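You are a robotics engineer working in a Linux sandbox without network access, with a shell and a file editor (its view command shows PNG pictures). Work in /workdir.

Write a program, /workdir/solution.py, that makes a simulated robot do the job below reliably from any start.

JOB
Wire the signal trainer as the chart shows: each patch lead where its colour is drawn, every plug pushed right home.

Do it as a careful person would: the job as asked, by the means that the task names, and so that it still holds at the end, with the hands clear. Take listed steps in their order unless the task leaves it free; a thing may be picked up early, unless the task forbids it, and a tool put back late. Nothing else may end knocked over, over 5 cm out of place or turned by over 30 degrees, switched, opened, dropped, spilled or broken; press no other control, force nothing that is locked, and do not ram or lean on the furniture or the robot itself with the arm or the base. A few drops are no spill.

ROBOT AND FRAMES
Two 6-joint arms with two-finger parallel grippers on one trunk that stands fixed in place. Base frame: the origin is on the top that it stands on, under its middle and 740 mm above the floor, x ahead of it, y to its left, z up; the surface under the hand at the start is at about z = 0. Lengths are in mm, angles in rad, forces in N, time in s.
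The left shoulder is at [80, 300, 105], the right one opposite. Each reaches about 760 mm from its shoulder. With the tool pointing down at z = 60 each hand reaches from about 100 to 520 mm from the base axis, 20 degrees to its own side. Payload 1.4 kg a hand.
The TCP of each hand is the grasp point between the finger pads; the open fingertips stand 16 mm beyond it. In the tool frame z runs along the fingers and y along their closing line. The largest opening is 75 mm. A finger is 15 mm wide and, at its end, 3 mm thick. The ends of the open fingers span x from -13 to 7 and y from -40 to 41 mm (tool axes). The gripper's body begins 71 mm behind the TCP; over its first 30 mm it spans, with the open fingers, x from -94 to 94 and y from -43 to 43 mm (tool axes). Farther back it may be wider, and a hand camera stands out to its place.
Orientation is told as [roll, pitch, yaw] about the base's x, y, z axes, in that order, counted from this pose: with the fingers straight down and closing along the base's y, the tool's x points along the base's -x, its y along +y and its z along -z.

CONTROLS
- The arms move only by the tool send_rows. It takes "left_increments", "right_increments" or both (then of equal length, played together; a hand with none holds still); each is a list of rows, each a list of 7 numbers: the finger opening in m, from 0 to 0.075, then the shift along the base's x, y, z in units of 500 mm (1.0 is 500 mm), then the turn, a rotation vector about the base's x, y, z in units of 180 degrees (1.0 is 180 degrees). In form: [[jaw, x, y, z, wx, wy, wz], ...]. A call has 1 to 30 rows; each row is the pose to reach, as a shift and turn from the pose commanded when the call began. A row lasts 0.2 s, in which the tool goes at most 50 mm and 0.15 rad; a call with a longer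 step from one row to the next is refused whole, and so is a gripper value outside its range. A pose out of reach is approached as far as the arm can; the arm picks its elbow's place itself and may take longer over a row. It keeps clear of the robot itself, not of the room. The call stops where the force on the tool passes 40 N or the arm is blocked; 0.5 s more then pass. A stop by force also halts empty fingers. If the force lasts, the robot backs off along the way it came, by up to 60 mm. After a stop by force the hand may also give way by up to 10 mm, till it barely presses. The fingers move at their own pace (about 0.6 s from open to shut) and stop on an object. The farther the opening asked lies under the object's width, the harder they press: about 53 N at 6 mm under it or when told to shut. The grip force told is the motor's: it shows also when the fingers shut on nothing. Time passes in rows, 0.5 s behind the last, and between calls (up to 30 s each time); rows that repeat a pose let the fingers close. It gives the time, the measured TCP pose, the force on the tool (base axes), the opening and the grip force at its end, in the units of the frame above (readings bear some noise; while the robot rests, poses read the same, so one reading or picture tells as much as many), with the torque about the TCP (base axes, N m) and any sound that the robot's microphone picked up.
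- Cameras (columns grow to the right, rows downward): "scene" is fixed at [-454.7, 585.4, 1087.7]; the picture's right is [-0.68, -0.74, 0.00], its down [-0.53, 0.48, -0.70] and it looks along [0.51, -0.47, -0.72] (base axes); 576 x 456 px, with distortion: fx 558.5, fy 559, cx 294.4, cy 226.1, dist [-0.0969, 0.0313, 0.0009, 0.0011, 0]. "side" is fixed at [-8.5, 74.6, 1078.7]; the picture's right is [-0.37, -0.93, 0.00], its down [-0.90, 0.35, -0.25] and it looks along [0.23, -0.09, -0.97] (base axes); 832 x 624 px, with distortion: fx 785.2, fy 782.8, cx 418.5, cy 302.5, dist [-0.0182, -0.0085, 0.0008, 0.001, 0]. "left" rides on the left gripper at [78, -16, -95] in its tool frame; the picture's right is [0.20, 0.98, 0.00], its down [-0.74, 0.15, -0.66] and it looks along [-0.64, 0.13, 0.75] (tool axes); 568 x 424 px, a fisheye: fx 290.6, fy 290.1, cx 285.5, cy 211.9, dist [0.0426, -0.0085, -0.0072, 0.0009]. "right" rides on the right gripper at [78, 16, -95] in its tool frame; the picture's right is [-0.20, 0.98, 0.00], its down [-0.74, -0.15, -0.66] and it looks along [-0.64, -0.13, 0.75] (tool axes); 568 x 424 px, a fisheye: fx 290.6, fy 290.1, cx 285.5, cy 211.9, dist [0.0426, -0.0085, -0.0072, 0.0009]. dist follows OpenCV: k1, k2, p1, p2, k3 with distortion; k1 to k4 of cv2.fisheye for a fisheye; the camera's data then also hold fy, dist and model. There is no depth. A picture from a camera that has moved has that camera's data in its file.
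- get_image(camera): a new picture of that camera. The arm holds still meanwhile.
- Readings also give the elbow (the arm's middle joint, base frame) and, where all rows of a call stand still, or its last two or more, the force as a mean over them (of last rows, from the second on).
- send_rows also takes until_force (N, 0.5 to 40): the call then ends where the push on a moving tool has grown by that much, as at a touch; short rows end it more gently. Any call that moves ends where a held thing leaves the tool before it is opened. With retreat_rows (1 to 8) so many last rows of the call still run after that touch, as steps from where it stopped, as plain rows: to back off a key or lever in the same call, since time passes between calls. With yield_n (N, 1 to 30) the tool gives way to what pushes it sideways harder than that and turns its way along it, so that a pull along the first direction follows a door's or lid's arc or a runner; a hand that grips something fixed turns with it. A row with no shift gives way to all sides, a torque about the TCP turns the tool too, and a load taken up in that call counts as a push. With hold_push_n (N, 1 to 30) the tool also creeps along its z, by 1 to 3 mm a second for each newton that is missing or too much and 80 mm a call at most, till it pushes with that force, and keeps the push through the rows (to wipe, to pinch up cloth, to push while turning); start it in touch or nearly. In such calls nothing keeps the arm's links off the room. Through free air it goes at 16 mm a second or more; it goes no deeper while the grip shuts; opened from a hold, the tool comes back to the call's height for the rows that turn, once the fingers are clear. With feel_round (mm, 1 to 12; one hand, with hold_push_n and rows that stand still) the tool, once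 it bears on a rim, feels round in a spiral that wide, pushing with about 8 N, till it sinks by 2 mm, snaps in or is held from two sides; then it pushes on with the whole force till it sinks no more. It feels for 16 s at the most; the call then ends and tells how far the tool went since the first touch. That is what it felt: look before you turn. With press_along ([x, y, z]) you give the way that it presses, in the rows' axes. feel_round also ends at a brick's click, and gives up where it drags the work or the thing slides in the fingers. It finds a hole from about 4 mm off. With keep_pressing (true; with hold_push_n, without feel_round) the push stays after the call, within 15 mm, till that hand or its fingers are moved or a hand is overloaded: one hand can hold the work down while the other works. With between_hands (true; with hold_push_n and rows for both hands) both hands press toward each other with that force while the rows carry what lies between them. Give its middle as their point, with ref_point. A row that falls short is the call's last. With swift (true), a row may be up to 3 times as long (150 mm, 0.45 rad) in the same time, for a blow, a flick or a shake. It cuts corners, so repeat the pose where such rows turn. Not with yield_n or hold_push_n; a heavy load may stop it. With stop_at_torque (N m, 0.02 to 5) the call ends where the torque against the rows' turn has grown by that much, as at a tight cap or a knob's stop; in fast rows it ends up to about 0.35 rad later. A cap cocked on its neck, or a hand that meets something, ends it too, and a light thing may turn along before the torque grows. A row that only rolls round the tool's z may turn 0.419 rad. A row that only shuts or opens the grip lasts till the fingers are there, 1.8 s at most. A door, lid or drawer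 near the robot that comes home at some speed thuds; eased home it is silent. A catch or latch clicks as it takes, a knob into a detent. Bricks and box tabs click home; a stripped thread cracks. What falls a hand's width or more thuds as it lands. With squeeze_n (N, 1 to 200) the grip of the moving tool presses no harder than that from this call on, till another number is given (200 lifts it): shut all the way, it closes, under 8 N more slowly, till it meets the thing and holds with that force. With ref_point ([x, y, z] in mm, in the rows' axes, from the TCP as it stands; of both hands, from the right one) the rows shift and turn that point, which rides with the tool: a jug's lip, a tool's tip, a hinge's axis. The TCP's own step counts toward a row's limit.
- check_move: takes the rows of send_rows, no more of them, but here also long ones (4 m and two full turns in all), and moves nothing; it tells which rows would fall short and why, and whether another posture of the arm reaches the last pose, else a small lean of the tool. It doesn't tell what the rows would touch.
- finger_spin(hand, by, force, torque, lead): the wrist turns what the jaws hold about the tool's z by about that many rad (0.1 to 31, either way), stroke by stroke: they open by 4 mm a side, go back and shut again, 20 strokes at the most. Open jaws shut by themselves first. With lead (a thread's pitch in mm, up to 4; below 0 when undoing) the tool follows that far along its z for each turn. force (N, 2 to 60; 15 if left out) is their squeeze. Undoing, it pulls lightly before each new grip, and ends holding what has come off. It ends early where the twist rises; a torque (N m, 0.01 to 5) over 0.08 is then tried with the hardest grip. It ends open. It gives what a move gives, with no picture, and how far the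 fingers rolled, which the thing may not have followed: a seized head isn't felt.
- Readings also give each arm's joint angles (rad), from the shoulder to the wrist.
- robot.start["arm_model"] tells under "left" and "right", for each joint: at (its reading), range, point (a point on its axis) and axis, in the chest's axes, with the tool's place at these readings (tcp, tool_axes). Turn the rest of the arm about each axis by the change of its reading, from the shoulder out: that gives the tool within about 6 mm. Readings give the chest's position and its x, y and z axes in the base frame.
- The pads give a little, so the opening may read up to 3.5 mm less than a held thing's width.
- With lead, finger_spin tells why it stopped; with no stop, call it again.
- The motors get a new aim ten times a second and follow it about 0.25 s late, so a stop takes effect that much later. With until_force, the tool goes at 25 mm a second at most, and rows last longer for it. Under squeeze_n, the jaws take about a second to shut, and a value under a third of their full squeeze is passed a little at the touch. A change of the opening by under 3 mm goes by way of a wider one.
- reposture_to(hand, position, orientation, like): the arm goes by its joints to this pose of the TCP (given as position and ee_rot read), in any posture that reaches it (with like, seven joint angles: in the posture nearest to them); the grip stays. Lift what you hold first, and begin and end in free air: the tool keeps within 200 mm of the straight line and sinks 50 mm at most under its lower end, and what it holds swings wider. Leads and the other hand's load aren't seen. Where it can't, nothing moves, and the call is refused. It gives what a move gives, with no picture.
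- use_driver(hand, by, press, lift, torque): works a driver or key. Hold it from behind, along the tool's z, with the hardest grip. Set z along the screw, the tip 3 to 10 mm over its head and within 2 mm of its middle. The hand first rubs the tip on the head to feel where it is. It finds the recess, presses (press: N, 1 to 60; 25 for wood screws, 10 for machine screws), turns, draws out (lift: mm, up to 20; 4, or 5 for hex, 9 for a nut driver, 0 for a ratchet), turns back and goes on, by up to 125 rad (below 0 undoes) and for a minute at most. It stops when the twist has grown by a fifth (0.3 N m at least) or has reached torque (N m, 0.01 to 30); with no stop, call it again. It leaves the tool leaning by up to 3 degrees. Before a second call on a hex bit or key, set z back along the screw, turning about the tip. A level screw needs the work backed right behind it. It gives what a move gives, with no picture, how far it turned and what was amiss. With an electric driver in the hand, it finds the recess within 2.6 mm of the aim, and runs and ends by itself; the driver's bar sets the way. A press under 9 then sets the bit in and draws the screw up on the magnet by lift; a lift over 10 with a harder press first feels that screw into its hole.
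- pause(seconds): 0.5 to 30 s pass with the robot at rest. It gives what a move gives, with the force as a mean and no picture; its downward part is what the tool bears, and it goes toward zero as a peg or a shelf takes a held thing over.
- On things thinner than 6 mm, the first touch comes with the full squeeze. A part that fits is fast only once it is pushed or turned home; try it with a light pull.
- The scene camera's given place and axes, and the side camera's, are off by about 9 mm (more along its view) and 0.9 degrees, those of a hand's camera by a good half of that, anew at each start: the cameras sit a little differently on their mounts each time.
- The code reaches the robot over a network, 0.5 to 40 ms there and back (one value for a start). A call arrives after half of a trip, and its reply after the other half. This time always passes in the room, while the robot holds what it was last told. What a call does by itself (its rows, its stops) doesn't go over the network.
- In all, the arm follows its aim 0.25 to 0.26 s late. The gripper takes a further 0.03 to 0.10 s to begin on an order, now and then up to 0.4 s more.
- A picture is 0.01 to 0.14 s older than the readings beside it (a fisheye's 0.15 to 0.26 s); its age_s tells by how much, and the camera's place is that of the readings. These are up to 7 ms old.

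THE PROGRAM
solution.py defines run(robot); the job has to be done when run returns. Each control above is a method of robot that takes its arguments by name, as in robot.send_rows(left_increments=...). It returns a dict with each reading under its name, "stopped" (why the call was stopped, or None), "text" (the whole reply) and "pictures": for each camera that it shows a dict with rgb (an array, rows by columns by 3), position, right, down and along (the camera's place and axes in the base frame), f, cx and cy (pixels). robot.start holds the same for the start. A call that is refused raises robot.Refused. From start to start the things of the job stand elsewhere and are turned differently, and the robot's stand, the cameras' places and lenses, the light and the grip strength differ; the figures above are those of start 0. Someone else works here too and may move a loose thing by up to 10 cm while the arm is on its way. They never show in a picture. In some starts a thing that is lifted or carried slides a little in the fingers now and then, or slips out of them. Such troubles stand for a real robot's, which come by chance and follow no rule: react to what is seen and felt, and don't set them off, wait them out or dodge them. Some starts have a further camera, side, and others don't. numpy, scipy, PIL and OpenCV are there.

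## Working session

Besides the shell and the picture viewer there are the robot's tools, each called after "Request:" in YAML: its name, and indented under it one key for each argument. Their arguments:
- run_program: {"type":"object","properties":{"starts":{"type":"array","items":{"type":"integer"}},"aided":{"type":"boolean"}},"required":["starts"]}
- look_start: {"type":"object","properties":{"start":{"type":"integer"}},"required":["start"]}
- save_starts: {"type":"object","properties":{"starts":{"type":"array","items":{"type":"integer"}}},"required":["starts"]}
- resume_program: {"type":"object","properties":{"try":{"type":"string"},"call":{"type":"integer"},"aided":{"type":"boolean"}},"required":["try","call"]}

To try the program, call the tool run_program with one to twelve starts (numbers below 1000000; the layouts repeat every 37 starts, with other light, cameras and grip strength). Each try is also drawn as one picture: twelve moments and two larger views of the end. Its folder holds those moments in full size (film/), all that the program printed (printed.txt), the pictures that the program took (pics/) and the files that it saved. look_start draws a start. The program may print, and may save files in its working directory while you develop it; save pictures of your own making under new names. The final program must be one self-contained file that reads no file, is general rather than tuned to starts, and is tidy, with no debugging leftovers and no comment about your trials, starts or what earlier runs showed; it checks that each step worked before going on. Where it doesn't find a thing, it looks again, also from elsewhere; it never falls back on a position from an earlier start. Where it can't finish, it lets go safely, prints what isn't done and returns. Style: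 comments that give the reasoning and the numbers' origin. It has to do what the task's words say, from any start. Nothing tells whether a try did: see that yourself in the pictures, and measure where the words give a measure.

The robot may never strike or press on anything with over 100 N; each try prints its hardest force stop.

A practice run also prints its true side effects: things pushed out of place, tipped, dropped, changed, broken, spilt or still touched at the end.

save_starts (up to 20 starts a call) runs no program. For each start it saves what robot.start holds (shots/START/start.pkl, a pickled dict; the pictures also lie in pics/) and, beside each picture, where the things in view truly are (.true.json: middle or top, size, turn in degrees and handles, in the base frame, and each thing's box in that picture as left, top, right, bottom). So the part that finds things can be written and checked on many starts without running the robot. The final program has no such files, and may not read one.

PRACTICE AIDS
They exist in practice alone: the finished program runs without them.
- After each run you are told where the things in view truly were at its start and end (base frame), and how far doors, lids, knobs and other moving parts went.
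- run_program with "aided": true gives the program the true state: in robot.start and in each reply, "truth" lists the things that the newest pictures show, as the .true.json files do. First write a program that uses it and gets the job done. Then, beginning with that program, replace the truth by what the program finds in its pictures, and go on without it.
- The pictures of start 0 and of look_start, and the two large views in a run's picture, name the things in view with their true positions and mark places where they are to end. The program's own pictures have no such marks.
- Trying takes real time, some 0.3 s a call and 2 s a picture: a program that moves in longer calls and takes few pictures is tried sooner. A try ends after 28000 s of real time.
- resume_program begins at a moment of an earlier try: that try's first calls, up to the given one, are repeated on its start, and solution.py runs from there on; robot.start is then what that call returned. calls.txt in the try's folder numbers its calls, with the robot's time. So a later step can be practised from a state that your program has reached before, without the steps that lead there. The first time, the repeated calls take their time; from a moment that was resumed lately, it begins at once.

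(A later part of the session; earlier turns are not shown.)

```bash
cd /workdir && cat src/c_panel.py src/d_plug.py
```

```text
# ---------------------------------------------------------------- the trainer's panel

# The trainer's frame stands on the table under the middle of the controller's row of sockets,
# x toward the chart, y to the left. Its sizes were measured with the calibrated hand cameras.
TOP = 51.
CASE = np.array([[-129., -143.5, 0.], [38.5, 143.5, TOP]])
SOCKETS = np.array([[0, 122.5 - 35 * i, TOP] for i in range(8)]
                   + [[-66.9, y, TOP] for y in (114, 76, 19, -19, -76, -114)])
LABELS = ['24 V', 'IN 1', 'IN 2', 'OUT 1', 'OUT 2', 'OUT 3', 'COM 1', 'COM 2',
          'MOTOR +', 'MOTOR -', 'SENSOR +', 'SENSOR -', 'LAMP +', 'LAMP -']
KNOBS = np.array([[-100., 95.], [-100., 0.], [-100., -95.]])    # motor, sensor and lamp, 25 mm high
COLLARS = 'rggyyykkrkrkrk'
COLLAR_RADIUS = 7.1
# How a collar darkens the white panel, as a direction in log RGB.
COLLAR_TINTS = {'r': (.13, .7, .7), 'g': (.72, .36, .6), 'y': (.02, .2, .98), 'k': (.58, .58, .58)}


def collar_maps(plan, step):
    """For each collar colour, how much each spot of a plan view looks like such a socket."""
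    plan = np.log(plan.astype(np.float32) + 12)
    n = int(13 / step) + 1
    x, y = np.mgrid[-n:n + 1, -n:n + 1] * step
    r, contrast = np.hypot(x, y), []
    for k in range(6):
        sector = np.cos(np.arctan2(y, x) - k * np.pi / 3) > .8
        inner, outer = sector & (r > 2.9) & (r < 6.7), sector & (r > 9.3) & (r < 12.5)
        contrast.append(cv2.filter2D(plan, -1, outer / outer.sum() - inner / inner.sum()))
    contrast = np.array(contrast)
    all_round = np.clip(np.sort(contrast[..., 2], 0)[:3].mean(0) / .45, 0, 1)
    tint = unit(np.median(contrast, 0))
    return {k: (all_round * np.clip(1 - norm(tint - v) / .55, 0, 1)).astype(np.float32)
            for k, v in COLLAR_TINTS.items()}


def search_panel(view, area, step, yaws):
    """Best (score, x, y, yaw) of the socket pattern within area = (x0, x1, y0, y1)."""
    spots = grid(*area, step, TOP)
    maps = {k: cv2.dilate(m, np.ones((int(6 / step),) * 2))
            for k, m in collar_maps(sample(view.rgb, view.project(spots)), step).items()}
    best = (0., 0., 0., 0.)
    for yaw in yaws:
        shifts = np.round(SOCKETS @ turn(2, yaw).T / step).astype(int)
        total = sum(np.roll(maps[k], -s[:2], (0, 1)) for s, k in zip(shifts, COLLARS))
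        i = np.unravel_index(cv2.blur(total, (3, 3)).argmax(), total.shape)
        best = max(best, (total[i], *spots[i][:2], yaw))
    return best


def resect(view, points, pixels, scale, shift=25., twist=.08, guess=None):
    """The view moved so that the points fall on the pixels; errors over `scale` px count less."""
    def moved(x):
        return view.at(view.t + x[:3] * shift, exp_rot(x[3:] * twist) @ view.R)

    def misfit(x):
        e = moved(x).project(points) - pixels
        size = norm(e)[:, None] / scale + 1e-9
        return np.r_[(e * np.sqrt(np.log1p(size * size)) / size).ravel() * 2 / scale, x]
    guess = guess or view
    return moved(least_squares(misfit, np.r_[(guess.t - view.t) / shift, log_rot(guess.R @ view.R.T) / twist]).x)


def collar_centres(view, span):
    """Pixels of the collars whose rims are found within `span` mm of where `view` expects them."""
    out = heading(np.arange(32) * np.pi / 16)
    radii = COLLAR_RADIUS + np.arange(-span - 1, span + 1.01, .25)
    blue = sample(view.rgb[..., 2].astype(np.float32),
                  view.project(SOCKETS[:, None, None] + out[:, None] * radii[:, None]))
    slope = 4 * ndimage.gaussian_filter1d(np.log(blue + 40), 1.6, order=1, mode='nearest')[..., 4:-4]
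    peak = slope.argmax(2)
    inner = np.clip(peak, 1, slope.shape[2] - 2)
    a, b, c = (np.take_along_axis(slope, (inner + j)[..., None], 2)[..., 0] for j in (-1, 0, 1))
    rim = radii[4:-4][inner] + .25 * np.clip(.5 * (a - c) / (a - 2 * b + c - 1e-9), -1, 1) - COLLAR_RADIUS
    model, found = out + UP, {}
    for i, seen in enumerate((peak == inner) & (b > .1)):
        weight = seen * 1.
        for scale in (1.5, 1, .6, .4, .3):
            x = np.linalg.lstsq(np.vstack([model * weight[:, None], UP]), np.r_[rim[i] * weight, 0], rcond=None)[0]
            weight = seen / (1 + ((rim[i] - model @ x) / scale) ** 2)
        if (seen & (abs(rim[i] - model @ x) < .4)).sum() >= 20 and abs(x[2]) < .9:
            found[i] = view.project(SOCKETS[i] + x * [1, 1, 0])
    return found


def find_collars(view, reach):
    """Socket numbers and pixels, from a view (in the trainer's frame) up to `reach` mm off."""
    score, x, y, yaw = search_panel(view, (-100 - reach, 30 + reach, -150 - reach, 150 + reach), 1.,
                                    np.arange(-8, 8.1, 2) * DEG)
    if score < 2:
        return {}
    view = view.within(vec(x, y, 0), turn(2, yaw))
    spots = grid(-95, 30, -150, 150, 1., TOP)
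    maps, found = collar_maps(sample(view.rgb, view.project(spots)), 1.), {}
    for i, k in enumerate(COLLARS):
        near = maps[k] * (norm(spots - SOCKETS[i]) < 12)
        if near.max() > .25:
            found[i] = view.project(spots[near > .9 * near.max()].mean(0))
    for scale, span in ((4., 3), (.7, 2)):
        if len(found) >= 4:
            view = resect(view, SOCKETS[list(found)], np.array(list(found.values())), scale)
            found = collar_centres(view, span)
    return {i: uv for i, uv in found.items() if norm(view.project(SOCKETS[i]) - uv) < 1.}


class Print:
    """The panel's lettering as the cameras saw it while bare: a landmark once plugs hide the collars."""
    STEP, HALF = .5, 18                 # mm per pixel; pixels from a patch's middle to its edge

    def __init__(self, views):
        self.spots = grid(CASE[0, 0] - 15, CASE[1, 0] + 15, CASE[0, 1] - 15, CASE[1, 1] + 15, self.STEP, TOP)
        self.ink = np.ma.median(np.ma.stack([self.plan(view) for view in views]), 0).filled(0).astype(np.float32)
        flat = ((norm(self.spots[..., None, :2] - KNOBS).min(-1) > 24)
                & (box_distance(self.spots * [1, 1, .5], *CASE) < -9))
        corners = cv2.goodFeaturesToTrack(self.ink, 110, .02, 15, mask=flat.astype(np.uint8), blockSize=15)
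        self.marks = corners[:, 0, ::-1].astype(int)

    def plan(self, view):
        uv = view.project(self.spots)
        shade = np.log(sample(view.rgb.min(-1).astype(np.float32), uv) + 25)
        seen = (sample(view.sight, uv) > .9).astype(np.float32)
        return np.ma.array(smooth(shade, .8) - smooth(shade * seen, 10) / (smooth(seen, 10) + 1e-6), mask=seen == 0)

    def matches(self, view, reach):
        """Points of the print, and the pixels at which they show within `reach` mm of the expected."""
        plan, points, pixels = self.plan(view).filled(0).astype(np.float32), [], []
        a, b = self.HALF, self.HALF + int(reach / self.STEP)
        for i, j in self.marks:
            window = plan[i - b:i + b + 1, j - b:j + b + 1]
            score = cv2.matchTemplate(window, self.ink[i - a:i + a + 1, j - a:j + a + 1], cv2.TM_CCOEFF_NORMED)
            u, v = np.unravel_index(score.argmax(), score.shape)
            if score[u, v] > .75 and 0 < min(u, v) and max(u, v) < len(score) - 1:
                low, high = score[[u - 1, u], [v, v - 1]], score[[u + 1, u], [v, v + 1]]
                peak = [u, v] + .5 * (low - high) / (low + high - 2 * score[u, v] - 1e-9)
                points.append(self.spots[i, j])
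                pixels.append(view.project(self.spots[i, j] + vec(*(peak - b + a) * self.STEP, 0)))
        return np.array(points), np.array(pixels)

    def register(self, view):
        """A view (in the trainer's frame) moved to where it truly was, or None if too little shows."""
        moved = view
        for reach, scale in ((12, 2.), (3, .5)):
            points, pixels = self.matches(moved, reach)
            if len(points) < 6:
                return None
            moved = resect(view, points, pixels, scale, 4., .015, moved)
        return moved if (norm(moved.project(points) - pixels) < 1).sum() >= 6 else None


# ---------------------------------------------------------------- seeing plugs

# A plug's frame lies in the middle of its square body, x toward the pin's tip.
HALF_BODY = np.array([13., 6., 6.])
ROUNDING = 1.5
TIP = 30.
# Shares of red, green and blue under white balance, and how far from them a pixel may lie.
HUES = {'red': ((.66, .18, .16), .36), 'yellow': ((.485, .40, .115), .26),
        'blue': ((.175, .29, .535), .22), 'green': ((.215, .49, .295), .16),
        'white': ((.333, .333, .333), .055), 'black': ((.333, .333, .333), .15)}
TABLE_HUE = np.array([.30, .366, .334])


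def smooth(image, sigma):
    return cv2.GaussianBlur(image, (0, 0), sigma)


def ramp(x, zero, one):
    return np.clip((x - zero) / (one - zero), 0, 1)


def colour_layers(view, colour):
    """Layers: how well a pixel fits a lead's colour, then its shade and two hue measures."""
    rgb = smooth(view.rgb.astype(np.float32), .6) / view.arm.white.astype(np.float32) + 1.5
    hue, shade = rgb / rgb.sum(-1, keepdims=True), np.log(rgb.mean(-1))
    centre, reach = HUES[colour]
    fits = ramp(norm(hue - centre), reach, .3 * reach)
    if colour in ('white', 'black'):
        # Shade is judged against the table nearby, which evens out shadows and exposure.
        table = (norm(hue - TABLE_HUE) < .022)[::4, ::4].astype(np.float32)
        usual = (shade[::4, ::4] * table).sum() / table.sum() if table.sum() > 200 else np.percentile(shade, 85) - .5
        level = (smooth(shade[::4, ::4] * table, 5) + .02 * usual) / (smooth(table, 5) + .02)
        above = shade - cv2.resize(level, shade.shape[::-1])
        if colour == 'white':
            fits = fits * ramp(above, -.25, .2)
        else:                           # a deep shadow is as dark as the plug, but it is still green
            grey = ramp(hue[..., 1], TABLE_HUE[1], 1 / 3)
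            fits = fits * ramp(above, 0, -.4) * ramp(grey - .55 * above, .6, 1.05)
    return np.dstack([fits, shade / .4, (hue[..., 1] - hue[..., 0]) / .066,
                      (hue[..., 1] - hue[..., 2]) / .1]).astype(np.float32)


class Clutter:
    """Tells for points of the table or the panel how plainly a lead covers them in all of some views."""

    def __init__(self, bench, views):
        self.bench, self.maps = bench, []
        for view in views:
            fits = np.array([colour_layers(view, colour)[..., 0] for colour in HUES]) * view.sight
            self.maps.append((view, np.dstack([fits.max(0), fits[:4].max(0)])))     # the panel is white and black

    def __call__(self, points):
        floor = self.bench.floor(points)
        points = points * [1, 1, 0] + (floor[..., None] + 6) * UP
        covered = np.min([ramp(sample(fits, view.project(points)), .3, .7) for view, fits in self.maps], 0)
        return np.where(floor > 0, covered[..., 1], covered[..., 0])


def plug_axes(x):
    """x: middle (3), bearing of the pin, its dip, roll about it."""
    return turn(2, x[..., 3]) @ turn(1, x[..., 4]) @ turn(0, x[..., 5])


def plug_fit(view, layers, middle, axes, blur, shows=lambda points: 1.):
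    """(support, length) of the outlines of plugs at many poses: support / length is 1 at best.

    The outline of the body and the sleeve behind it must part the lead's colour from other
    colours; the bare pin must differ from what lies beside it and beyond its tip. Only what
    `shows` past the fingers counts.
    """
    ray = unit(middle - view.t)[:, None]
    edges = inv(axes)
    across = np.cross(ray, edges)
    seen, across = norm(across), unit(across)
    corner = (np.sign(across @ axes) * (1 - np.eye(3)) * (HALF_BODY - ROUNDING)) @ edges + ROUNDING * across
    which = [0] * 5 + [1, 1, 2, 2]
    along = edges[:, which] * np.array([-10, -5, 0, 5, 10, -3.3, 3.3, -3.3, 3.3])[:, None]
    axis, side = edges[:, :1], across[:, :1]
    along = np.concatenate([along, axis * np.array([-16., -19.5, -25.])[:, None]], 1)
    rim = np.concatenate([corner[:, which], side * np.array([3.7, 2.8, 1.8])[:, None]], 1)
    out = across[:, which + [0] * 3]
    depth = np.minimum(blur, np.r_[[9.] * 9, 3.7, 2.8, 1.8])[:, None]
    points = middle[:, None] + np.array([[along + s * (rim + d * out) for s in (1, -1)] for d in (-depth, blur)])
    inside, outside = sample(layers, view.project(points))[..., 0]
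    weight = seen[:, which + [0] * 3] * np.r_[[5.] * 9, 3, 3, 3] * shows(points[0]) * np.ones_like(inside)
    support, length = ((inside - outside) * weight).sum((0, 2)), weight.sum((0, 2))

    onward = np.cross(side, ray)
    pin = axis * np.array([19., 22.5, 26., TIP - 1])[:, None]
    pin[:, 3:] -= onward * (blur - .6)
    beyond = axis * (TIP - 1) + onward * (blur + 1)
    points = np.concatenate([pin - .7 * side, pin + .7 * side, pin - (2.5 + blur) * side,
                             pin + (2.5 + blur) * side, beyond], 1)
    f = sample(layers, view.project(middle[:, None] + points))[..., 1:]
    f, beyond = f[:, :16].reshape(-1, 4, 4, 3), f[:, 16]

    def differs(a, b):
        return np.tanh(norm(a - b))
    stands_out = (np.minimum(differs(f[:, :2], f[:, 2:3]), differs(f[:, :2], f[:, 3:])).mean(1)
                  * ramp(norm(f[:, :2, :, 1:]).mean(1), 2., 1.))
    ends = np.minimum(differs(beyond, f[:, 2, 3]), differs(beyond, f[:, 3, 3]))
    # Seen from behind, the body hides the pin's root, or all of it.
    clear = (np.array([19., 22.5, 26., TIP - 1]) - HALF_BODY[0]) * seen[:, :1] - 6 * (ray * axis).sum(-1)
    weight = np.array([6., 6., 6., 12.]) * ramp(clear, 0, 1.5) * shows(middle[:, None] + pin)
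    return support + (stands_out * weight).sum(1) - ends * weight[:, 3], length + weight.sum(1)


def reversed_by(view, layers, middle, axis):
    """0 to 1: how much more plainly a cable runs on from the plug's tip than from its rear."""
    ray = unit(middle - view.t)
    side = unit(np.cross(ray, axis))
    angle = np.arange(-60, 61, 10)[:, None, None] * DEG
    along, across = (np.cos(a) * np.cross(side, ray) + np.sin(a) * side for a in (angle, angle + np.pi / 2))
    line = TIP * axis + along * np.array([4., 8, 12, 16])[:, None]
    on, left, right = (sample(layers, view.project(middle + np.array([line + d * across, -line - d * across])))[..., 0]
                       for d in (0, 4, -4))
    tip, rear = (on - np.maximum(left, right)).mean(-1).max(-1)
    return np.clip(tip - rear, 0, 1)


def optimise(score, x, spread, rounds=14, size=240):
    """Cross-entropy search; score(population, blur) is asked with ever sharper outlines."""
    random = np.random.default_rng(0)
    shape = np.diag(spread)
    for blur in np.geomspace(2.5, .7, rounds):
        population = x + random.standard_normal((size, len(x))) @ shape
        best = population[np.argsort(-score(population, blur))[:size // 8]]
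        cov = .7 * (best - x).T @ (best - x) / len(best) + .3 * shape.T @ shape
        x, shape = best.mean(0), np.linalg.cholesky(cov + 1e-12 * np.eye(len(x))).T
    return x


def resting_height(x):
    """Height of a plug's middle over the surface on which its body or its pin rests."""
    down = plug_axes(x)[..., 2, :]
    return np.maximum(abs(down) @ (HALF_BODY - ROUNDING) + ROUNDING, 2 - (TIP - 1) * down[..., 0])


def fit_plug(sights, x, floor, freedom):
    """Refines a plug's pose x in (view, layers) pairs; returns it and its worst fit in them.

    With `freedom` near 0 the plug lies flat at the height `floor`; at 1 its cable may have
    tipped it up, rolled it or lifted it off.
    """
    def fits(population, blur):
        return np.array([plug_fit(v, layers, population[:, :3], plug_axes(population), blur)
                         for v, layers in sights])

    def score(population, blur):
        support, length = np.swapaxes(fits(population, blur), 0, 1)
        lifted = population[:, 2] - floor - resting_height(population)
        return ((support - .3 * length).sum(0) - 4 * np.log1p((lifted / 2) ** 2) - 3 * np.minimum(lifted + 2, 0) ** 2
                - 2 * ((population[:, 4:] / freedom / [.3, .45]) ** 2).sum(1))
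    best = optimise(score, x, [2.5, 2.5, 1 + 2 * freedom, .2, .2 * freedom, .3 * freedom], rounds=16)
    support, length = fits(best[None], 1.5)[..., 0].T
    backward = np.mean([reversed_by(*sight, best[:3], plug_axes(best)[:, 0]) for sight in sights])
    return best, (support / length).min() - .35 * backward


def plug_candidates(view, layers, middles):
    """The few poses, at these middles and of any heading, that best fit a flat plug."""
    i, angle = combos(np.arange(len(middles)), np.arange(24) * np.pi / 12)
    poses = np.c_[middles[i], angle, np.zeros((len(i), 2))]
    fits = np.concatenate([np.divide(*plug_fit(view, layers, part[:, :3], plug_axes(part), 2.5))
                           for part in np.array_split(poses, len(poses) // 4000 + 1)])
    chosen = []
    while len(chosen) < 8 and fits.max() > .25:
        chosen.append(poses[fits.argmax()])
        fits[(norm(poses[:, :3] - chosen[-1][:3]) < 14) & (np.cos(angle - chosen[-1][3]) > 0)] = 0
    return chosen
```

```bash
cd /workdir && cat src/e_bench.py src/f_chart.py
```

```text
# ---------------------------------------------------------------- what the hands must keep clear of

CHART_LEAN, CHART_HALF_WIDTH, CHART_HEIGHT = 30.5 * DEG, 214., 270.
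PAD = np.array([1., 0., 11.])       # middle of the fingertips' pads, in the tool frame
PIN = TIP - HALF_BODY[0]
OPENINGS = 28., 20.                 # around a plug: with 8 mm to spare a side, or 4 mm in a crowd
GRIP_BACK = 5.                      # gripped so far behind its middle, a plug ends well between the pads


def held_plug(grip):
    """Middle and axes, in the tool frame, of a plug held at grip = (x, y, z, slant)."""
    return grip[..., :3], turn(1, grip[..., 3] - np.pi / 2)


def held_tip(grip):
    middle, axes = held_plug(grip)
    return middle + TIP * axes[..., 0]


def turned(grip, slant):
    """The grips after turning to these slants; the plug turns about a point 10 mm behind its middle."""
    return np.c_[grip[:3] + 10 * vec(np.sin(slant) - np.sin(grip[3]), 0, np.cos(slant) - np.cos(grip[3])), slant]


def finger_rear(z):
    return np.interp(-z, [-16, 35, 58], [-5, -48, -96])


def finger_shape(opening):
    """One finger as measured from pictures: (level, front and rear, inner and outer face, xyz)."""
    z = np.linspace(16, -58, 11)[:, None]
    up = (16 - z) / 74
    x = np.c_[7 + 0 * z, finger_rear(z)]
    return np.stack([vec(x, opening / 2, z), vec(x, opening / 2 + 3 + np.c_[24 * up ** 1.5, 10 * up], z)], 2)


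def past_fingers(eye, points, opening):
    """1 for points (tool frame) that the hand's camera sees past the nearer finger, 0 for others."""
    part = np.maximum((np.sign(eye[1]) * opening / 2 - points[..., 1]) / (eye[1] - points[..., 1]), 0)
    x, _, z = np.moveaxis(points + part[..., None] * (eye - points), -1, 0)
    return ramp(np.maximum(x - 7, z - 16), -1, 1)


def hand_spheres(opening, camera):
    """The hand as spheres (x, y, z, radius); their margin grows with the distance from the fingertips."""
    spheres = []
    for front, rear in finger_shape(opening)[:, :, 1]:
        ring, radius = [front, rear, rear * [1, -1, 1], front * [1, -1, 1], front], (16 - front[2]) / 12
        for a, b in zip(ring, ring[1:]):
            spheres += [(*point, radius) for point in np.linspace(a, b, int(norm(b - a) / (7 + 2 * radius)) + 2)[1:]]
    spheres += [(x, y, z, 14) for x in (-88, -44, 0) for y in (-38, 0, 38) for z in (-72, -95)]
    spheres += [(-44, 0, -130, 40), (*camera + [4, 0, -5], 21)]
    spheres += [(x, camera[1] * x / 80, -101, 12) for x in (25, 45, 65)]
    return np.array(spheres)


def tip_drop(R, opening):
    """How far the lowest corner of the fingertips lies under the TCP."""
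    return -(R[..., 2, :] @ vec(*combos([-5, 7], [-3 - opening / 2, 3 + opening / 2], 16)).T).min(-1)


def open_sight(view, margin=7):
    """1 where a hand camera's picture shows the room, 0 where it shows the hand or the lens's rim."""
    lens, hidden = view.at(*view.arm.camera()), np.zeros(view.rgb.shape[:2], np.uint8)
    for side in (1, -1):
        uv = lens.project(finger_shape(view.width) * [1, side, 1])
        for level in range(len(uv) - 1):
            cv2.fillConvexPoly(hidden, cv2.convexHull(uv[level:level + 2].reshape(-1, 2).astype(np.int32)), 1)
    rail = lens.project(vec(7, np.linspace(-70, 70, 9), -65))
    cv2.fillPoly(hidden, [np.vstack([rail, rail[::-1] + [0, 300]]).astype(np.int32)], 1)
    hidden[norm(np.indices(hidden.shape).T - view.centre[::-1]).T > 1.07 * view.focal[0]] = 1
    return 1 - cv2.dilate(hidden, np.ones((2 * margin + 1,) * 2)).astype(np.float32)


def box_distance(points, low, high):
    over = np.maximum(low - points, points - high)
    return norm(np.maximum(over, 0)) + np.minimum(over.max(-1), 0)


def post_distance(points, xy, radius, top):
    return np.maximum(norm(points[..., :2] - xy) - radius, points[..., 2] - top)


class Tether:
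    """The cable of a held plug, wound about the fingers as about a drum.

    It leaves them on the side away from the pin (`way`) and runs to `anchor`: the seated other
    plug if `fixed`, else where the rest of the lead lies.
    """
    LENGTH, DRUM = 320., 38.

    def __init__(self, arm, q, way, anchor, fixed):
        self.kin, self.anchor, self.fixed = arm.kin, anchor, fixed
        self.exit = np.pi * (way < 0)
        self.bearing = 0.
        wound = self.along(q[None])[1][0]
        self.bearing = wrap(wound) + q[0] - q[5] + self.exit

    def along(self, q):
        """The anchor's bearing, the winding and the spare length at postures (last axis but one)."""
        p, R = self.kin.forward(q)
        to = self.anchor - p - R @ [-25, 0, -25]
        bearings = np.unwrap(np.insert(bearing(to), 0, self.bearing, -1))[..., 1:]
        wound = bearings - (q[..., 0] - q[..., 5]) - self.exit
        flat = norm(to[..., :2]) + self.DRUM * np.maximum(abs(wound) - 70 * DEG, 0)
        # The bends behind the two plugs take about 45 mm.
        return bearings, wound, self.LENGTH - 45 - np.hypot(flat, to[..., 2]) * self.fixed

    def after(self, q):
        moved = copy.copy(self)
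        moved.bearing = self.along(q)[0][-1]
        return moved

    def cost(self, q):
        _, wound, spare = self.along(q)
        return (np.maximum(abs(wound) / (130 * DEG) - 1, 0) ** 2 * 3 + np.maximum(1 - spare / 80, 0) ** 2 * 5).max(-1)


Grasp = collections.namedtuple('Grasp', 'cost p R grip opening')


class Bench:
    """Where the trainer, the chart and the table's edges are, and which sockets are filled."""

    def __init__(self, arms):
        self.arms = arms
        self.t, self.yaw = np.zeros(3), 0.
        self.chart = None               # foot of the chart's face: (middle, yaw)
        self.edges = []                 # walls may stand at the table's edges
        self.seated = {}
        self.random, self.restless = np.random.default_rng(0), 0.

    def whim(self, n):
        """Random surcharges, so that what has failed is not tried the same way again."""
        return self.restless * self.random.random(n)

    @property
    def R(self):
        return turn(2, self.yaw)

    def local(self, points):
        return (points - self.t) @ self.R

    def world(self, points):
        return points @ self.R.T + self.t

    def floor(self, points):
        """Height of the surface under points: the panel or the table."""
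        return TOP * (box_distance(self.local(points) * [1, 1, 0] + UP, *CASE) < 0)

    def clearance(self, points, floor=0.):
        """Distance of points from everything above the `floor`, which is the table or the panel."""
        local = self.local(points)
        gaps = [post_distance(points, (0, 0), 55, 2000)]        # the pole of the cameras
        gaps += [box_distance(local, *CASE)] * (floor < TOP)
        gaps += [post_distance(local, xy, 12, TOP + 25) for xy in KNOBS]
        gaps += [post_distance(local, SOCKETS[i, :2], 8, TOP + 38) for i in self.seated]
        for arm in self.arms:
            gaps += [post_distance(points, arm.kin.base[:2], 50, 150),
                     box_distance(points - arm.kin.base, [-38, -102, -20], [38, 102, 15])]
        if self.chart is None:          # until it is found, it may stand anywhere behind the trainer
            behind, half_width = local - [55, 0, 0], 330
        else:
            behind, half_width = (points - self.chart[0]) @ turn(2, self.chart[1]), CHART_HALF_WIDTH
        gaps += [behind @ [-np.cos(CHART_LEAN), 0, np.sin(CHART_LEAN)]]
        gaps[-1] = np.maximum.reduce([gaps[-1], abs(behind[..., 1]) - half_width, behind[..., 2] - CHART_HEIGHT])
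        gaps += [edge[2] - local[..., :2] @ edge[:2] for edge in self.edges]
        return np.minimum.reduce(gaps)

    def shown(self, eye, points):
        """Whether points lie in the open, with nothing known between them and the eye."""
        way = points[:, None] + np.arange(0, 130, 8)[:, None] * unit(eye - points)[:, None]
        return (self.clearance(way).min(1) > 1) & (unit(eye - points)[:, 2] > .45)

    def room(self, arm, q, opening, floor=None, grip=None):
        """Least clearance of the hand, and of a plug held at `grip`, at motor angles q.

        The fingertips may touch the `floor`, if one is given.
        """
        spheres = hand_spheres(opening, arm.mount.t)
        if grip is not None:
            spheres = np.vstack([spheres, np.r_[held_tip(grip), 3], np.r_[(held_tip(grip) + grip[:3]) / 2, 7]])
        q = q + arm.bend(q)
        (p, R), joints = arm.kin.forward(q), arm.kin.joints(q)
        points = p[..., None, :] + spheres[:, :3] @ inv(R)
        # The motor of the wrist's second joint stands out from the wrist centre.
        motor = apply(turn(2, q[..., 0]) @ turn(1, arm.kin.plane(q)[1]), [70, 0, 0])[..., None, :]
        points = np.concatenate([points, joints[..., 3:, :], joints[..., 3:, :] + motor], -2)
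        radii = np.r_[spheres[:, 3], 42, 45]
        height = points[..., 2] + (0 if floor is None else np.r_[ramp(spheres[:, 2], -30, 0) * 20, 0, 0] - floor)
        shoulder, upper = joints[..., :1, :], joints[..., 1:2, :] - joints[..., :1, :]
        along = np.clip(((points - shoulder) * upper).sum(-1) / (upper * upper).sum(-1), 0, 1)
        own_arm = norm(points - shoulder - along[..., None] * upper) - 45
        return (np.minimum.reduce([self.clearance(points, floor or 0), height, own_arm]) - radii).min(-1)

    def cost(self, arm, q, opening, wanted=10., floor=None, tether=None):
        """Price of passing through the postures q (last axis but one): infinite if impossible."""
        margin = arm.kin.margin(q).min(-1)
        cost = np.full(margin.shape, np.inf)
        possible = margin > .035
        if possible.any():
            room = self.room(arm, q[possible], opening, floor).min(-1)
            cost[possible] = np.where(room < 0, np.inf, 2 * ramp(room, wanted, 0) ** 2
                                      + ramp(margin[possible], .2, .035) ** 2)
        return cost + (tether.cost(q) if tether else 0)

    # ------------------------------------------------------------ choosing poses

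    def viewpoints(self, arm, target, distances, lowest, tilts=(-40, -25, -10, 5, 15)):
        """Postures in which the target shows just ahead of the fingers, and their prices."""
        side, tilt, distance = combos(bearing(arm.kin.base - target) + np.arange(-100, 101, 20) * DEG,
                                      np.array(tilts) * DEG, distances)
        R = tool_axes(side, tilt)
        p = target - apply(R, arm.mount.t + distance[:, None] * unit(vec(-.35, -arm.mount.t[1] / 200, 1)))
        q = arm.solve(p, R)
        cost = self.cost(arm, q[:, None], arm.jaw, wanted=40) + np.where(p[:, 2] < lowest, np.inf, 0)
        return q, cost + ramp(-tilt, -.2, .7) ** 2

    def straddles(self, arm, plug, opening, along, way, lean, roll, skew):
        """Poses of the open fingers about a plug, `along` mm ahead of its middle, and their prices."""
        pose = plug.pose
        R = turn(2, pose[3] + skew) @ turn(0, roll) @ tool_axes((way < 0) * np.pi, way * lean)
        # The fingertips go down to the floor, unless the plug hangs well above it.
        spot = pose[:3] + along * plug_axes(pose)[:, 0]
        height = max(plug.floor, spot[2] - 13) + tip_drop(R, 12)
        p = spot - R[:, :, 0] - R[:, :, 2] * ((spot[2] - R[:, 2, 0] - height) / R[:, 2, 2])[:, None]
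        q = arm.solve(p[:, None] + np.array([0, 30])[:, None] * UP, R[:, None])
        tips = vec(*combos([-5, 1, 7], np.outer([-1, 1], np.linspace(min(10, opening / 2), opening / 2 + 4, 4)), 13))
        return p, R, (self.cost(arm, q, opening, floor=plug.floor) + self.whim(len(p))
                      + 25 * plug.clutter(p[:, None] + tips @ inv(R)).mean(1))

    def grasps(self, arm, plug, opening):
        """Ways to take a plug so that it can be turned upright, cheapest first.

        The slant is the pin's angle from the fingers' direction toward the camera side. The
        hand leans over the plug's cable end if it can, so that little turning is left to do.
        """
        pose, wide = plug.pose, opening > 24
        way, lean, roll, skew = combos([1, -1], np.r_[-30:10:10, 10:41:5] * DEG, np.arange(-20, 21, 10) * DEG,
                                       np.array([-30, -15, 0, 15, 30] if wide else [0]) * DEG)
        p, R, cost = self.straddles(arm, plug, opening, -GRIP_BACK, way, lean, roll, skew)
        grip = np.c_[apply(inv(R), pose[:3] - p) * [1, 0, 1], way * (np.pi / 2 - pose[4] - lean)]
        cost += (ramp(abs(grip[:, 3]), 55 * DEG, 110 * DEG) * 4 + (roll / (13 * DEG)) ** 2
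                 + (skew / (16 * DEG)) ** 2 + 1.5 * (not wide))
        cost[lean > np.where(way > 0, 31, 41) * DEG] = np.inf       # the fingers' sloping edge limits this
        return [Grasp(cost[i], p[i], R[i], grip[i], opening) for i in np.argsort(cost) if cost[i] < np.inf]

    def any_grasp(self, arm, plug):
        """The best way to get hold of a hemmed-in plug by its sleeve, its body or its pin."""
        way, lean, roll, skew = combos([1, -1], *[np.arange(-n, n + 1, 15) * DEG for n in (30, 30, 45)])
        found = []
        for along, opening, surcharge in ((-19, 20, 1), (-19, 13, 2.5), (-7, 28, 0), (-7, 20, 1.5), (7, 28, .3),
                                          (7, 20, 1.8), (22, 20, 1.5), (22, 12, 3)):
            p, R, cost = self.straddles(arm, plug, opening, along, way, lean, roll, skew)
            cost += surcharge + (lean / .6) ** 2 + (roll / .4) ** 2 + (skew * 20 / opening / .45) ** 2
            found.append(Grasp(cost.min(), p[cost.argmin()], R[cost.argmin()], None, opening))
        return min(found, key=lambda grasp: grasp.cost)

    def clearings(self, arm, plug, grasp, anchor):
        """Where to lay down a plug so that it is easy to take, as (price, p, R, its pose there)."""
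        at = plug.pose[:3]
        x, y, yaw = combos(np.arange(-240, 241, 20.), np.arange(-240, 241, 20.), np.arange(-60, 61, 30) * DEG)
        spots = at + vec(x, y, -plug.floor)
        along = spots[:, None] + np.array([-40, -15, 10, 35])[:, None] * heading(plug.pose[3] + yaw)[:, None]
        crowd = plug.clutter(along[:, :, None] + 18 * heading(np.arange(4) * np.pi / 2)).mean((1, 2))
        # The cable comes from the anchor and turns the plug round unless the pin points away from it.
        against = 1 - (unit(spots - anchor) * heading(plug.pose[3] + yaw)).sum(-1)
        cost = (8 * ramp(self.clearance(along).min(1), 65, 0) + 10 * crowd + norm(spots - at) / 80 + abs(yaw)
                + against + 10 * ramp(norm(spots - anchor), 200, 280) + self.whim(len(spots)))
        best = np.argsort(np.where(norm(spots - at) > 30, cost, np.inf))[:150]
        p, R = spots[best] + apply(turn(2, yaw[best]), grasp.p - at), turn(2, yaw[best]) @ grasp.R
        cost = cost[best] + self.cost(arm, arm.solve(p, R)[:, None], grasp.opening, 20., 0.)
        found = []
        for i in np.argsort(cost)[:10]:
            laid = plug._replace(pose=np.r_[spots[best[i], :2], 6, plug.pose[3] + yaw[best[i]], 0, 0], floor=0., sure=False)
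            then = min([again.cost for again in self.grasps(arm, laid, OPENINGS[0])[:1]] + [15])
            found.append((cost[i] + then, p[i], R[i], laid))
        return sorted((way for way in found if way[0] < np.inf), key=lambda way: way[0])

    def pivots(self, arm, grip, goal, near, tether):
        """Ways to turn a held plug to the slant `goal` against a wall of the trainer.

        The pin's tip creeps up the wall while the hand swings up and in: first till the plug is
        nearly upright, then tilting. Returns (price, direction of the push, p, R, grips) along it.
        """
        walls = ([(x, s * CASE[1, 1], -s * np.pi / 2) for s in (1, -1) for x in np.linspace(-112, 22, 6)]
                 + [(CASE[0, 0], y, 0.) for y in np.linspace(-126, 126, 9)])
        wall, skew, dip = combos(np.arange(len(walls)), np.array([-20, 0, 20]) * DEG, np.array([35, 42, 50]) * DEG)
        x, y, push = np.array(walls)[wall].T
        spot, push = self.world(vec(x, y, 0)), push + self.yaw + skew
        way, part = 1 if grip[3] > goal else -1, np.linspace(0, 1, 9)
        last = way * 10 * DEG - goal
        first = way * np.minimum(np.pi / 2 - dip - way * grip[3], way * last)
        R = tool_axes(push[:, None] + (way < 0) * np.pi, first[:, None] + ramp(part, .35, 1) * (last - first[:, None]))
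        grips = turned(grip, grip[3] + part * (goal - grip[3]))
        p = (spot - 2 * heading(push))[:, None] + (TOP - 22 + 9 * part)[:, None] * UP - apply(R, held_tip(grips))
        cost = (self.cost(arm, arm.solve(p[:, ::2], R[:, ::2]), 12, wanted=6, tether=tether) + (norm(spot - near) / 140) ** 2
                + abs(skew) * 2 + ramp(dip, 50 * DEG, 35 * DEG) ** 2 + self.whim(len(p)))
        return [(cost[i], heading(push[i]), p[i], R[i], grips) for i in np.argsort(cost)[:8] if cost[i] < np.inf]

    def insertions(self, arm, socket, slants, tether=None):
        """Ways to hold a plug upright over a socket, as (price, camera side, slant), cheapest first."""
        hole = self.world(SOCKETS[socket])
        side, slant = combos(bearing(arm.kin.base - hole) + np.arange(-120, 121, 10) * DEG, slants)
        R = tool_axes(side, -slant)
        p = hole - R @ PAD + TIP * UP
        q = arm.solve(p[:, None] + np.array([-PIN + 4, 25])[:, None] * UP, R[:, None])
        cost = (self.cost(arm, q, 18, 15., tether=tether) + ((slant - 21 * DEG) / (12 * DEG)) ** 2
                + .1 * q[:, 0, 5] ** 2 + self.whim(len(p)))
        return [(cost[i], side[i], slant[i]) for i in np.argsort(cost) if cost[i] < np.inf]


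def panel_white(views):
    """A camera's colour cast, from the brighter half of the white panel (views in its frame)."""
    spots = grid(-110, 25, -130, 130, 5., TOP)
    paper = np.concatenate([sample(v.rgb, v.project(spots)) for v in views]).reshape(-1, 3).astype(float)
    paper = np.median(paper[paper.sum(1) >= np.median(paper.sum(1))], 0) + 1
    return paper / paper.mean()


def find_edges(views):
    """Straight ends of the table's green top near the trainer, as (nx, ny, offset) in its frame."""
    spots = grid(-480, 421, -520, 521, 5.)
    table, seen = np.zeros((2,) + spots.shape[:2], bool)
    for view in views:
        rgb = smooth(sample(view.rgb, view.project(spots)) / panel_white([view]), .7)
        shows = rgb.min(-1) > 0
        green = norm(rgb / (rgb.sum(-1, keepdims=True) + 1e-9) - TABLE_HUE) < .025
        table |= ndimage.binary_opening(green, np.ones((7, 7)))
        seen |= shows
    edges = []
    for side in (0, np.pi / 2, -np.pi / 2) if table.sum() > 2000 else ():
        normals = heading(side + np.arange(-15, 15.1, .5) * DEG)
        reach = np.sort(spots[table] @ normals.T, 0)
        i = reach[-150:].var(0).argmin()        # the true edge has most of the table right along it
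        beyond = spots @ normals[i] - reach[-60, i]
        if (seen & (beyond > 20) & (beyond < 30)).sum() > 200:
            edges.append((*normals[i, :2], reach[-60, i]))
    return edges


# ---------------------------------------------------------------- the chart

# The chart draws the panel 1.153 times its size. Spots on it are told (up the face, to the left)
# from the middle of the drawing, which is 160 mm above the table.
DOTS = SOCKETS[:, :2] * 1.153 + [37, 0]
CHART_MIDDLE = 160.
# The chart's inks, as parts of the paper's brightness.
INKS = {'red': (.9, .25, .25), 'yellow': (1.1, .9, .27), 'blue': (.27, .45, .9),
        'green': (.23, .58, .33), 'white': (1.1, 1.1, 1.1), 'black': (.24, .24, .25)}


def on_chart(pose, spots):
    """Base-frame points of spots, for poses of the chart: middle (3), yaw, lean, roll."""
    face = vec(0, spots[..., 1], spots[..., 0])
    points = face.reshape(-1, 3) @ inv(plug_axes(pose)) + pose[..., None, :3]
    return points.reshape(pose.shape[:-1] + face.shape)


def circle(radius, n):
    return radius * heading((np.arange(n) + .5) * 2 * np.pi / n)[:, :2]


def find_chart(bench, view):
    """The chart's pose in one view, from the pattern of its dots, and their mean contrast."""
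    ink = np.dstack([smooth(np.log(view.rgb.min(-1) + np.float32(10)), .8), view.sight])

    def score(poses, blur):
        # Every dot has a dark or coloured rim that ends 9 mm from its middle.
        n = 5 if blur > 2.5 else 10
        spots = DOTS[:, None, None] + np.array([circle(7.5 - blur, n), circle(10 + blur, n)])
        values = sample(ink, view.project(on_chart(poses, spots)))
        contrast = np.clip(values[..., 1, :, 0] - values[..., 0, :, 0], 0, .6).mean(-1)
        return ((contrast * (values[..., 1].min((-1, -2)) > .9)).mean(-1)
                - .01 * (((poses[:, 4:] - [CHART_LEAN, 0]) / [.06, .03]) ** 2).sum(-1))
    x, y, z, yaw = combos(np.arange(130, 330, 8.), np.arange(-130, 131, 5.), CHART_MIDDLE + np.arange(-12, 13, 6),
                          np.array([-12, -4, 4, 12]) * DEG)
    poses = np.c_[bench.world(vec(x, y, z)), vec(bench.yaw + yaw, CHART_LEAN, 0)]
    rough = np.concatenate([score(part, 3.) for part in np.array_split(poses, 8)])
    fits = np.array([optimise(score, poses[i], [8, 4, 6, .07, .04, .02], rounds=20, size=300)
                     for i in np.argsort(-rough)[:4]])
    return fits[score(fits, .7).argmax()], score(fits, .7).max()


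def chart_foot(sights):
    """Middle and yaw of the foot of the chart's face, as fits (pose, view) pairs together."""
    def pose(x):
        return np.r_[x, CHART_LEAN, 0]
    x = least_squares(lambda x: np.concatenate([
        (view.project(on_chart(pose(x), DOTS)) - view.project(on_chart(seen, DOTS))).ravel()
        for seen, view in sights]), sights[0][0][:4], x_scale=[1, 1, 1, .01]).x
    return on_chart(pose(x), np.array([-x[2] / np.cos(CHART_LEAN), 0])), x[3]


def read_chart(sights):
    """{colour: (socket, socket)} as drawn, or None unless every lead is plain to read."""
    step, corner = 1.5, np.array([-70., -180.])
    spots, sheets = grid(corner[0], 65, corner[1], 180, step)[..., :2], []
    for pose, view in sights:
        uv = view.project(on_chart(pose, spots))
        sheet, seen = sample(view.rgb.astype(np.float32), uv), sample(view.sight, uv) > .9
        paper = smooth(cv2.morphologyEx(smooth(sheet, 1), cv2.MORPH_CLOSE, np.ones((19, 19))), 3)
        sheets.append(np.ma.array(sheet / (paper + 1), mask=np.dstack([~seen] * 3)))
    sheet = np.ma.median(np.ma.stack(sheets), 0).filled(9).astype(np.float32)

    def colours(spots):
        return sample(sheet, ((spots - corner) / step)[..., ::-1])

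    def match(spots, ink):
        return ramp(norm(colours(spots) - ink), .5, .2).mean(-1)
    if colours(DOTS[:, None] + circle(6, 6)).max() > 2:     # a dot shows in no view
        return None
    lines = DOTS[:, None, None] + np.linspace(.2, .8, 13)[:, None] * (DOTS - DOTS[:, None])[:, :, None]
    wiring = {}
    for colour, ink in INKS.items():
        # A plug fills its dot to the middle, where a free socket is drawn with a dark hole.
        dots = np.minimum(match(DOTS[:, None] + circle(1, 3), ink), match(DOTS[:, None] + circle(4.5, 6), ink))
        pairs = np.triu(np.minimum.outer(dots, dots) * (1 + match(lines, ink)), 1)
        second, best = np.argsort(pairs, None)[-2:]
        DBG.read.append((round(pairs.flat[best], 2), round(pairs.flat[second], 2)))  #DBG
        if pairs.flat[best] < .6 or pairs.flat[second] > .75 * pairs.flat[best]:
            return None
        wiring[colour] = tuple(int(i) for i in np.unravel_index(best, pairs.shape))
    return wiring if len({i for pair in wiring.values() for i in pair}) == 2 * len(wiring) else None
```

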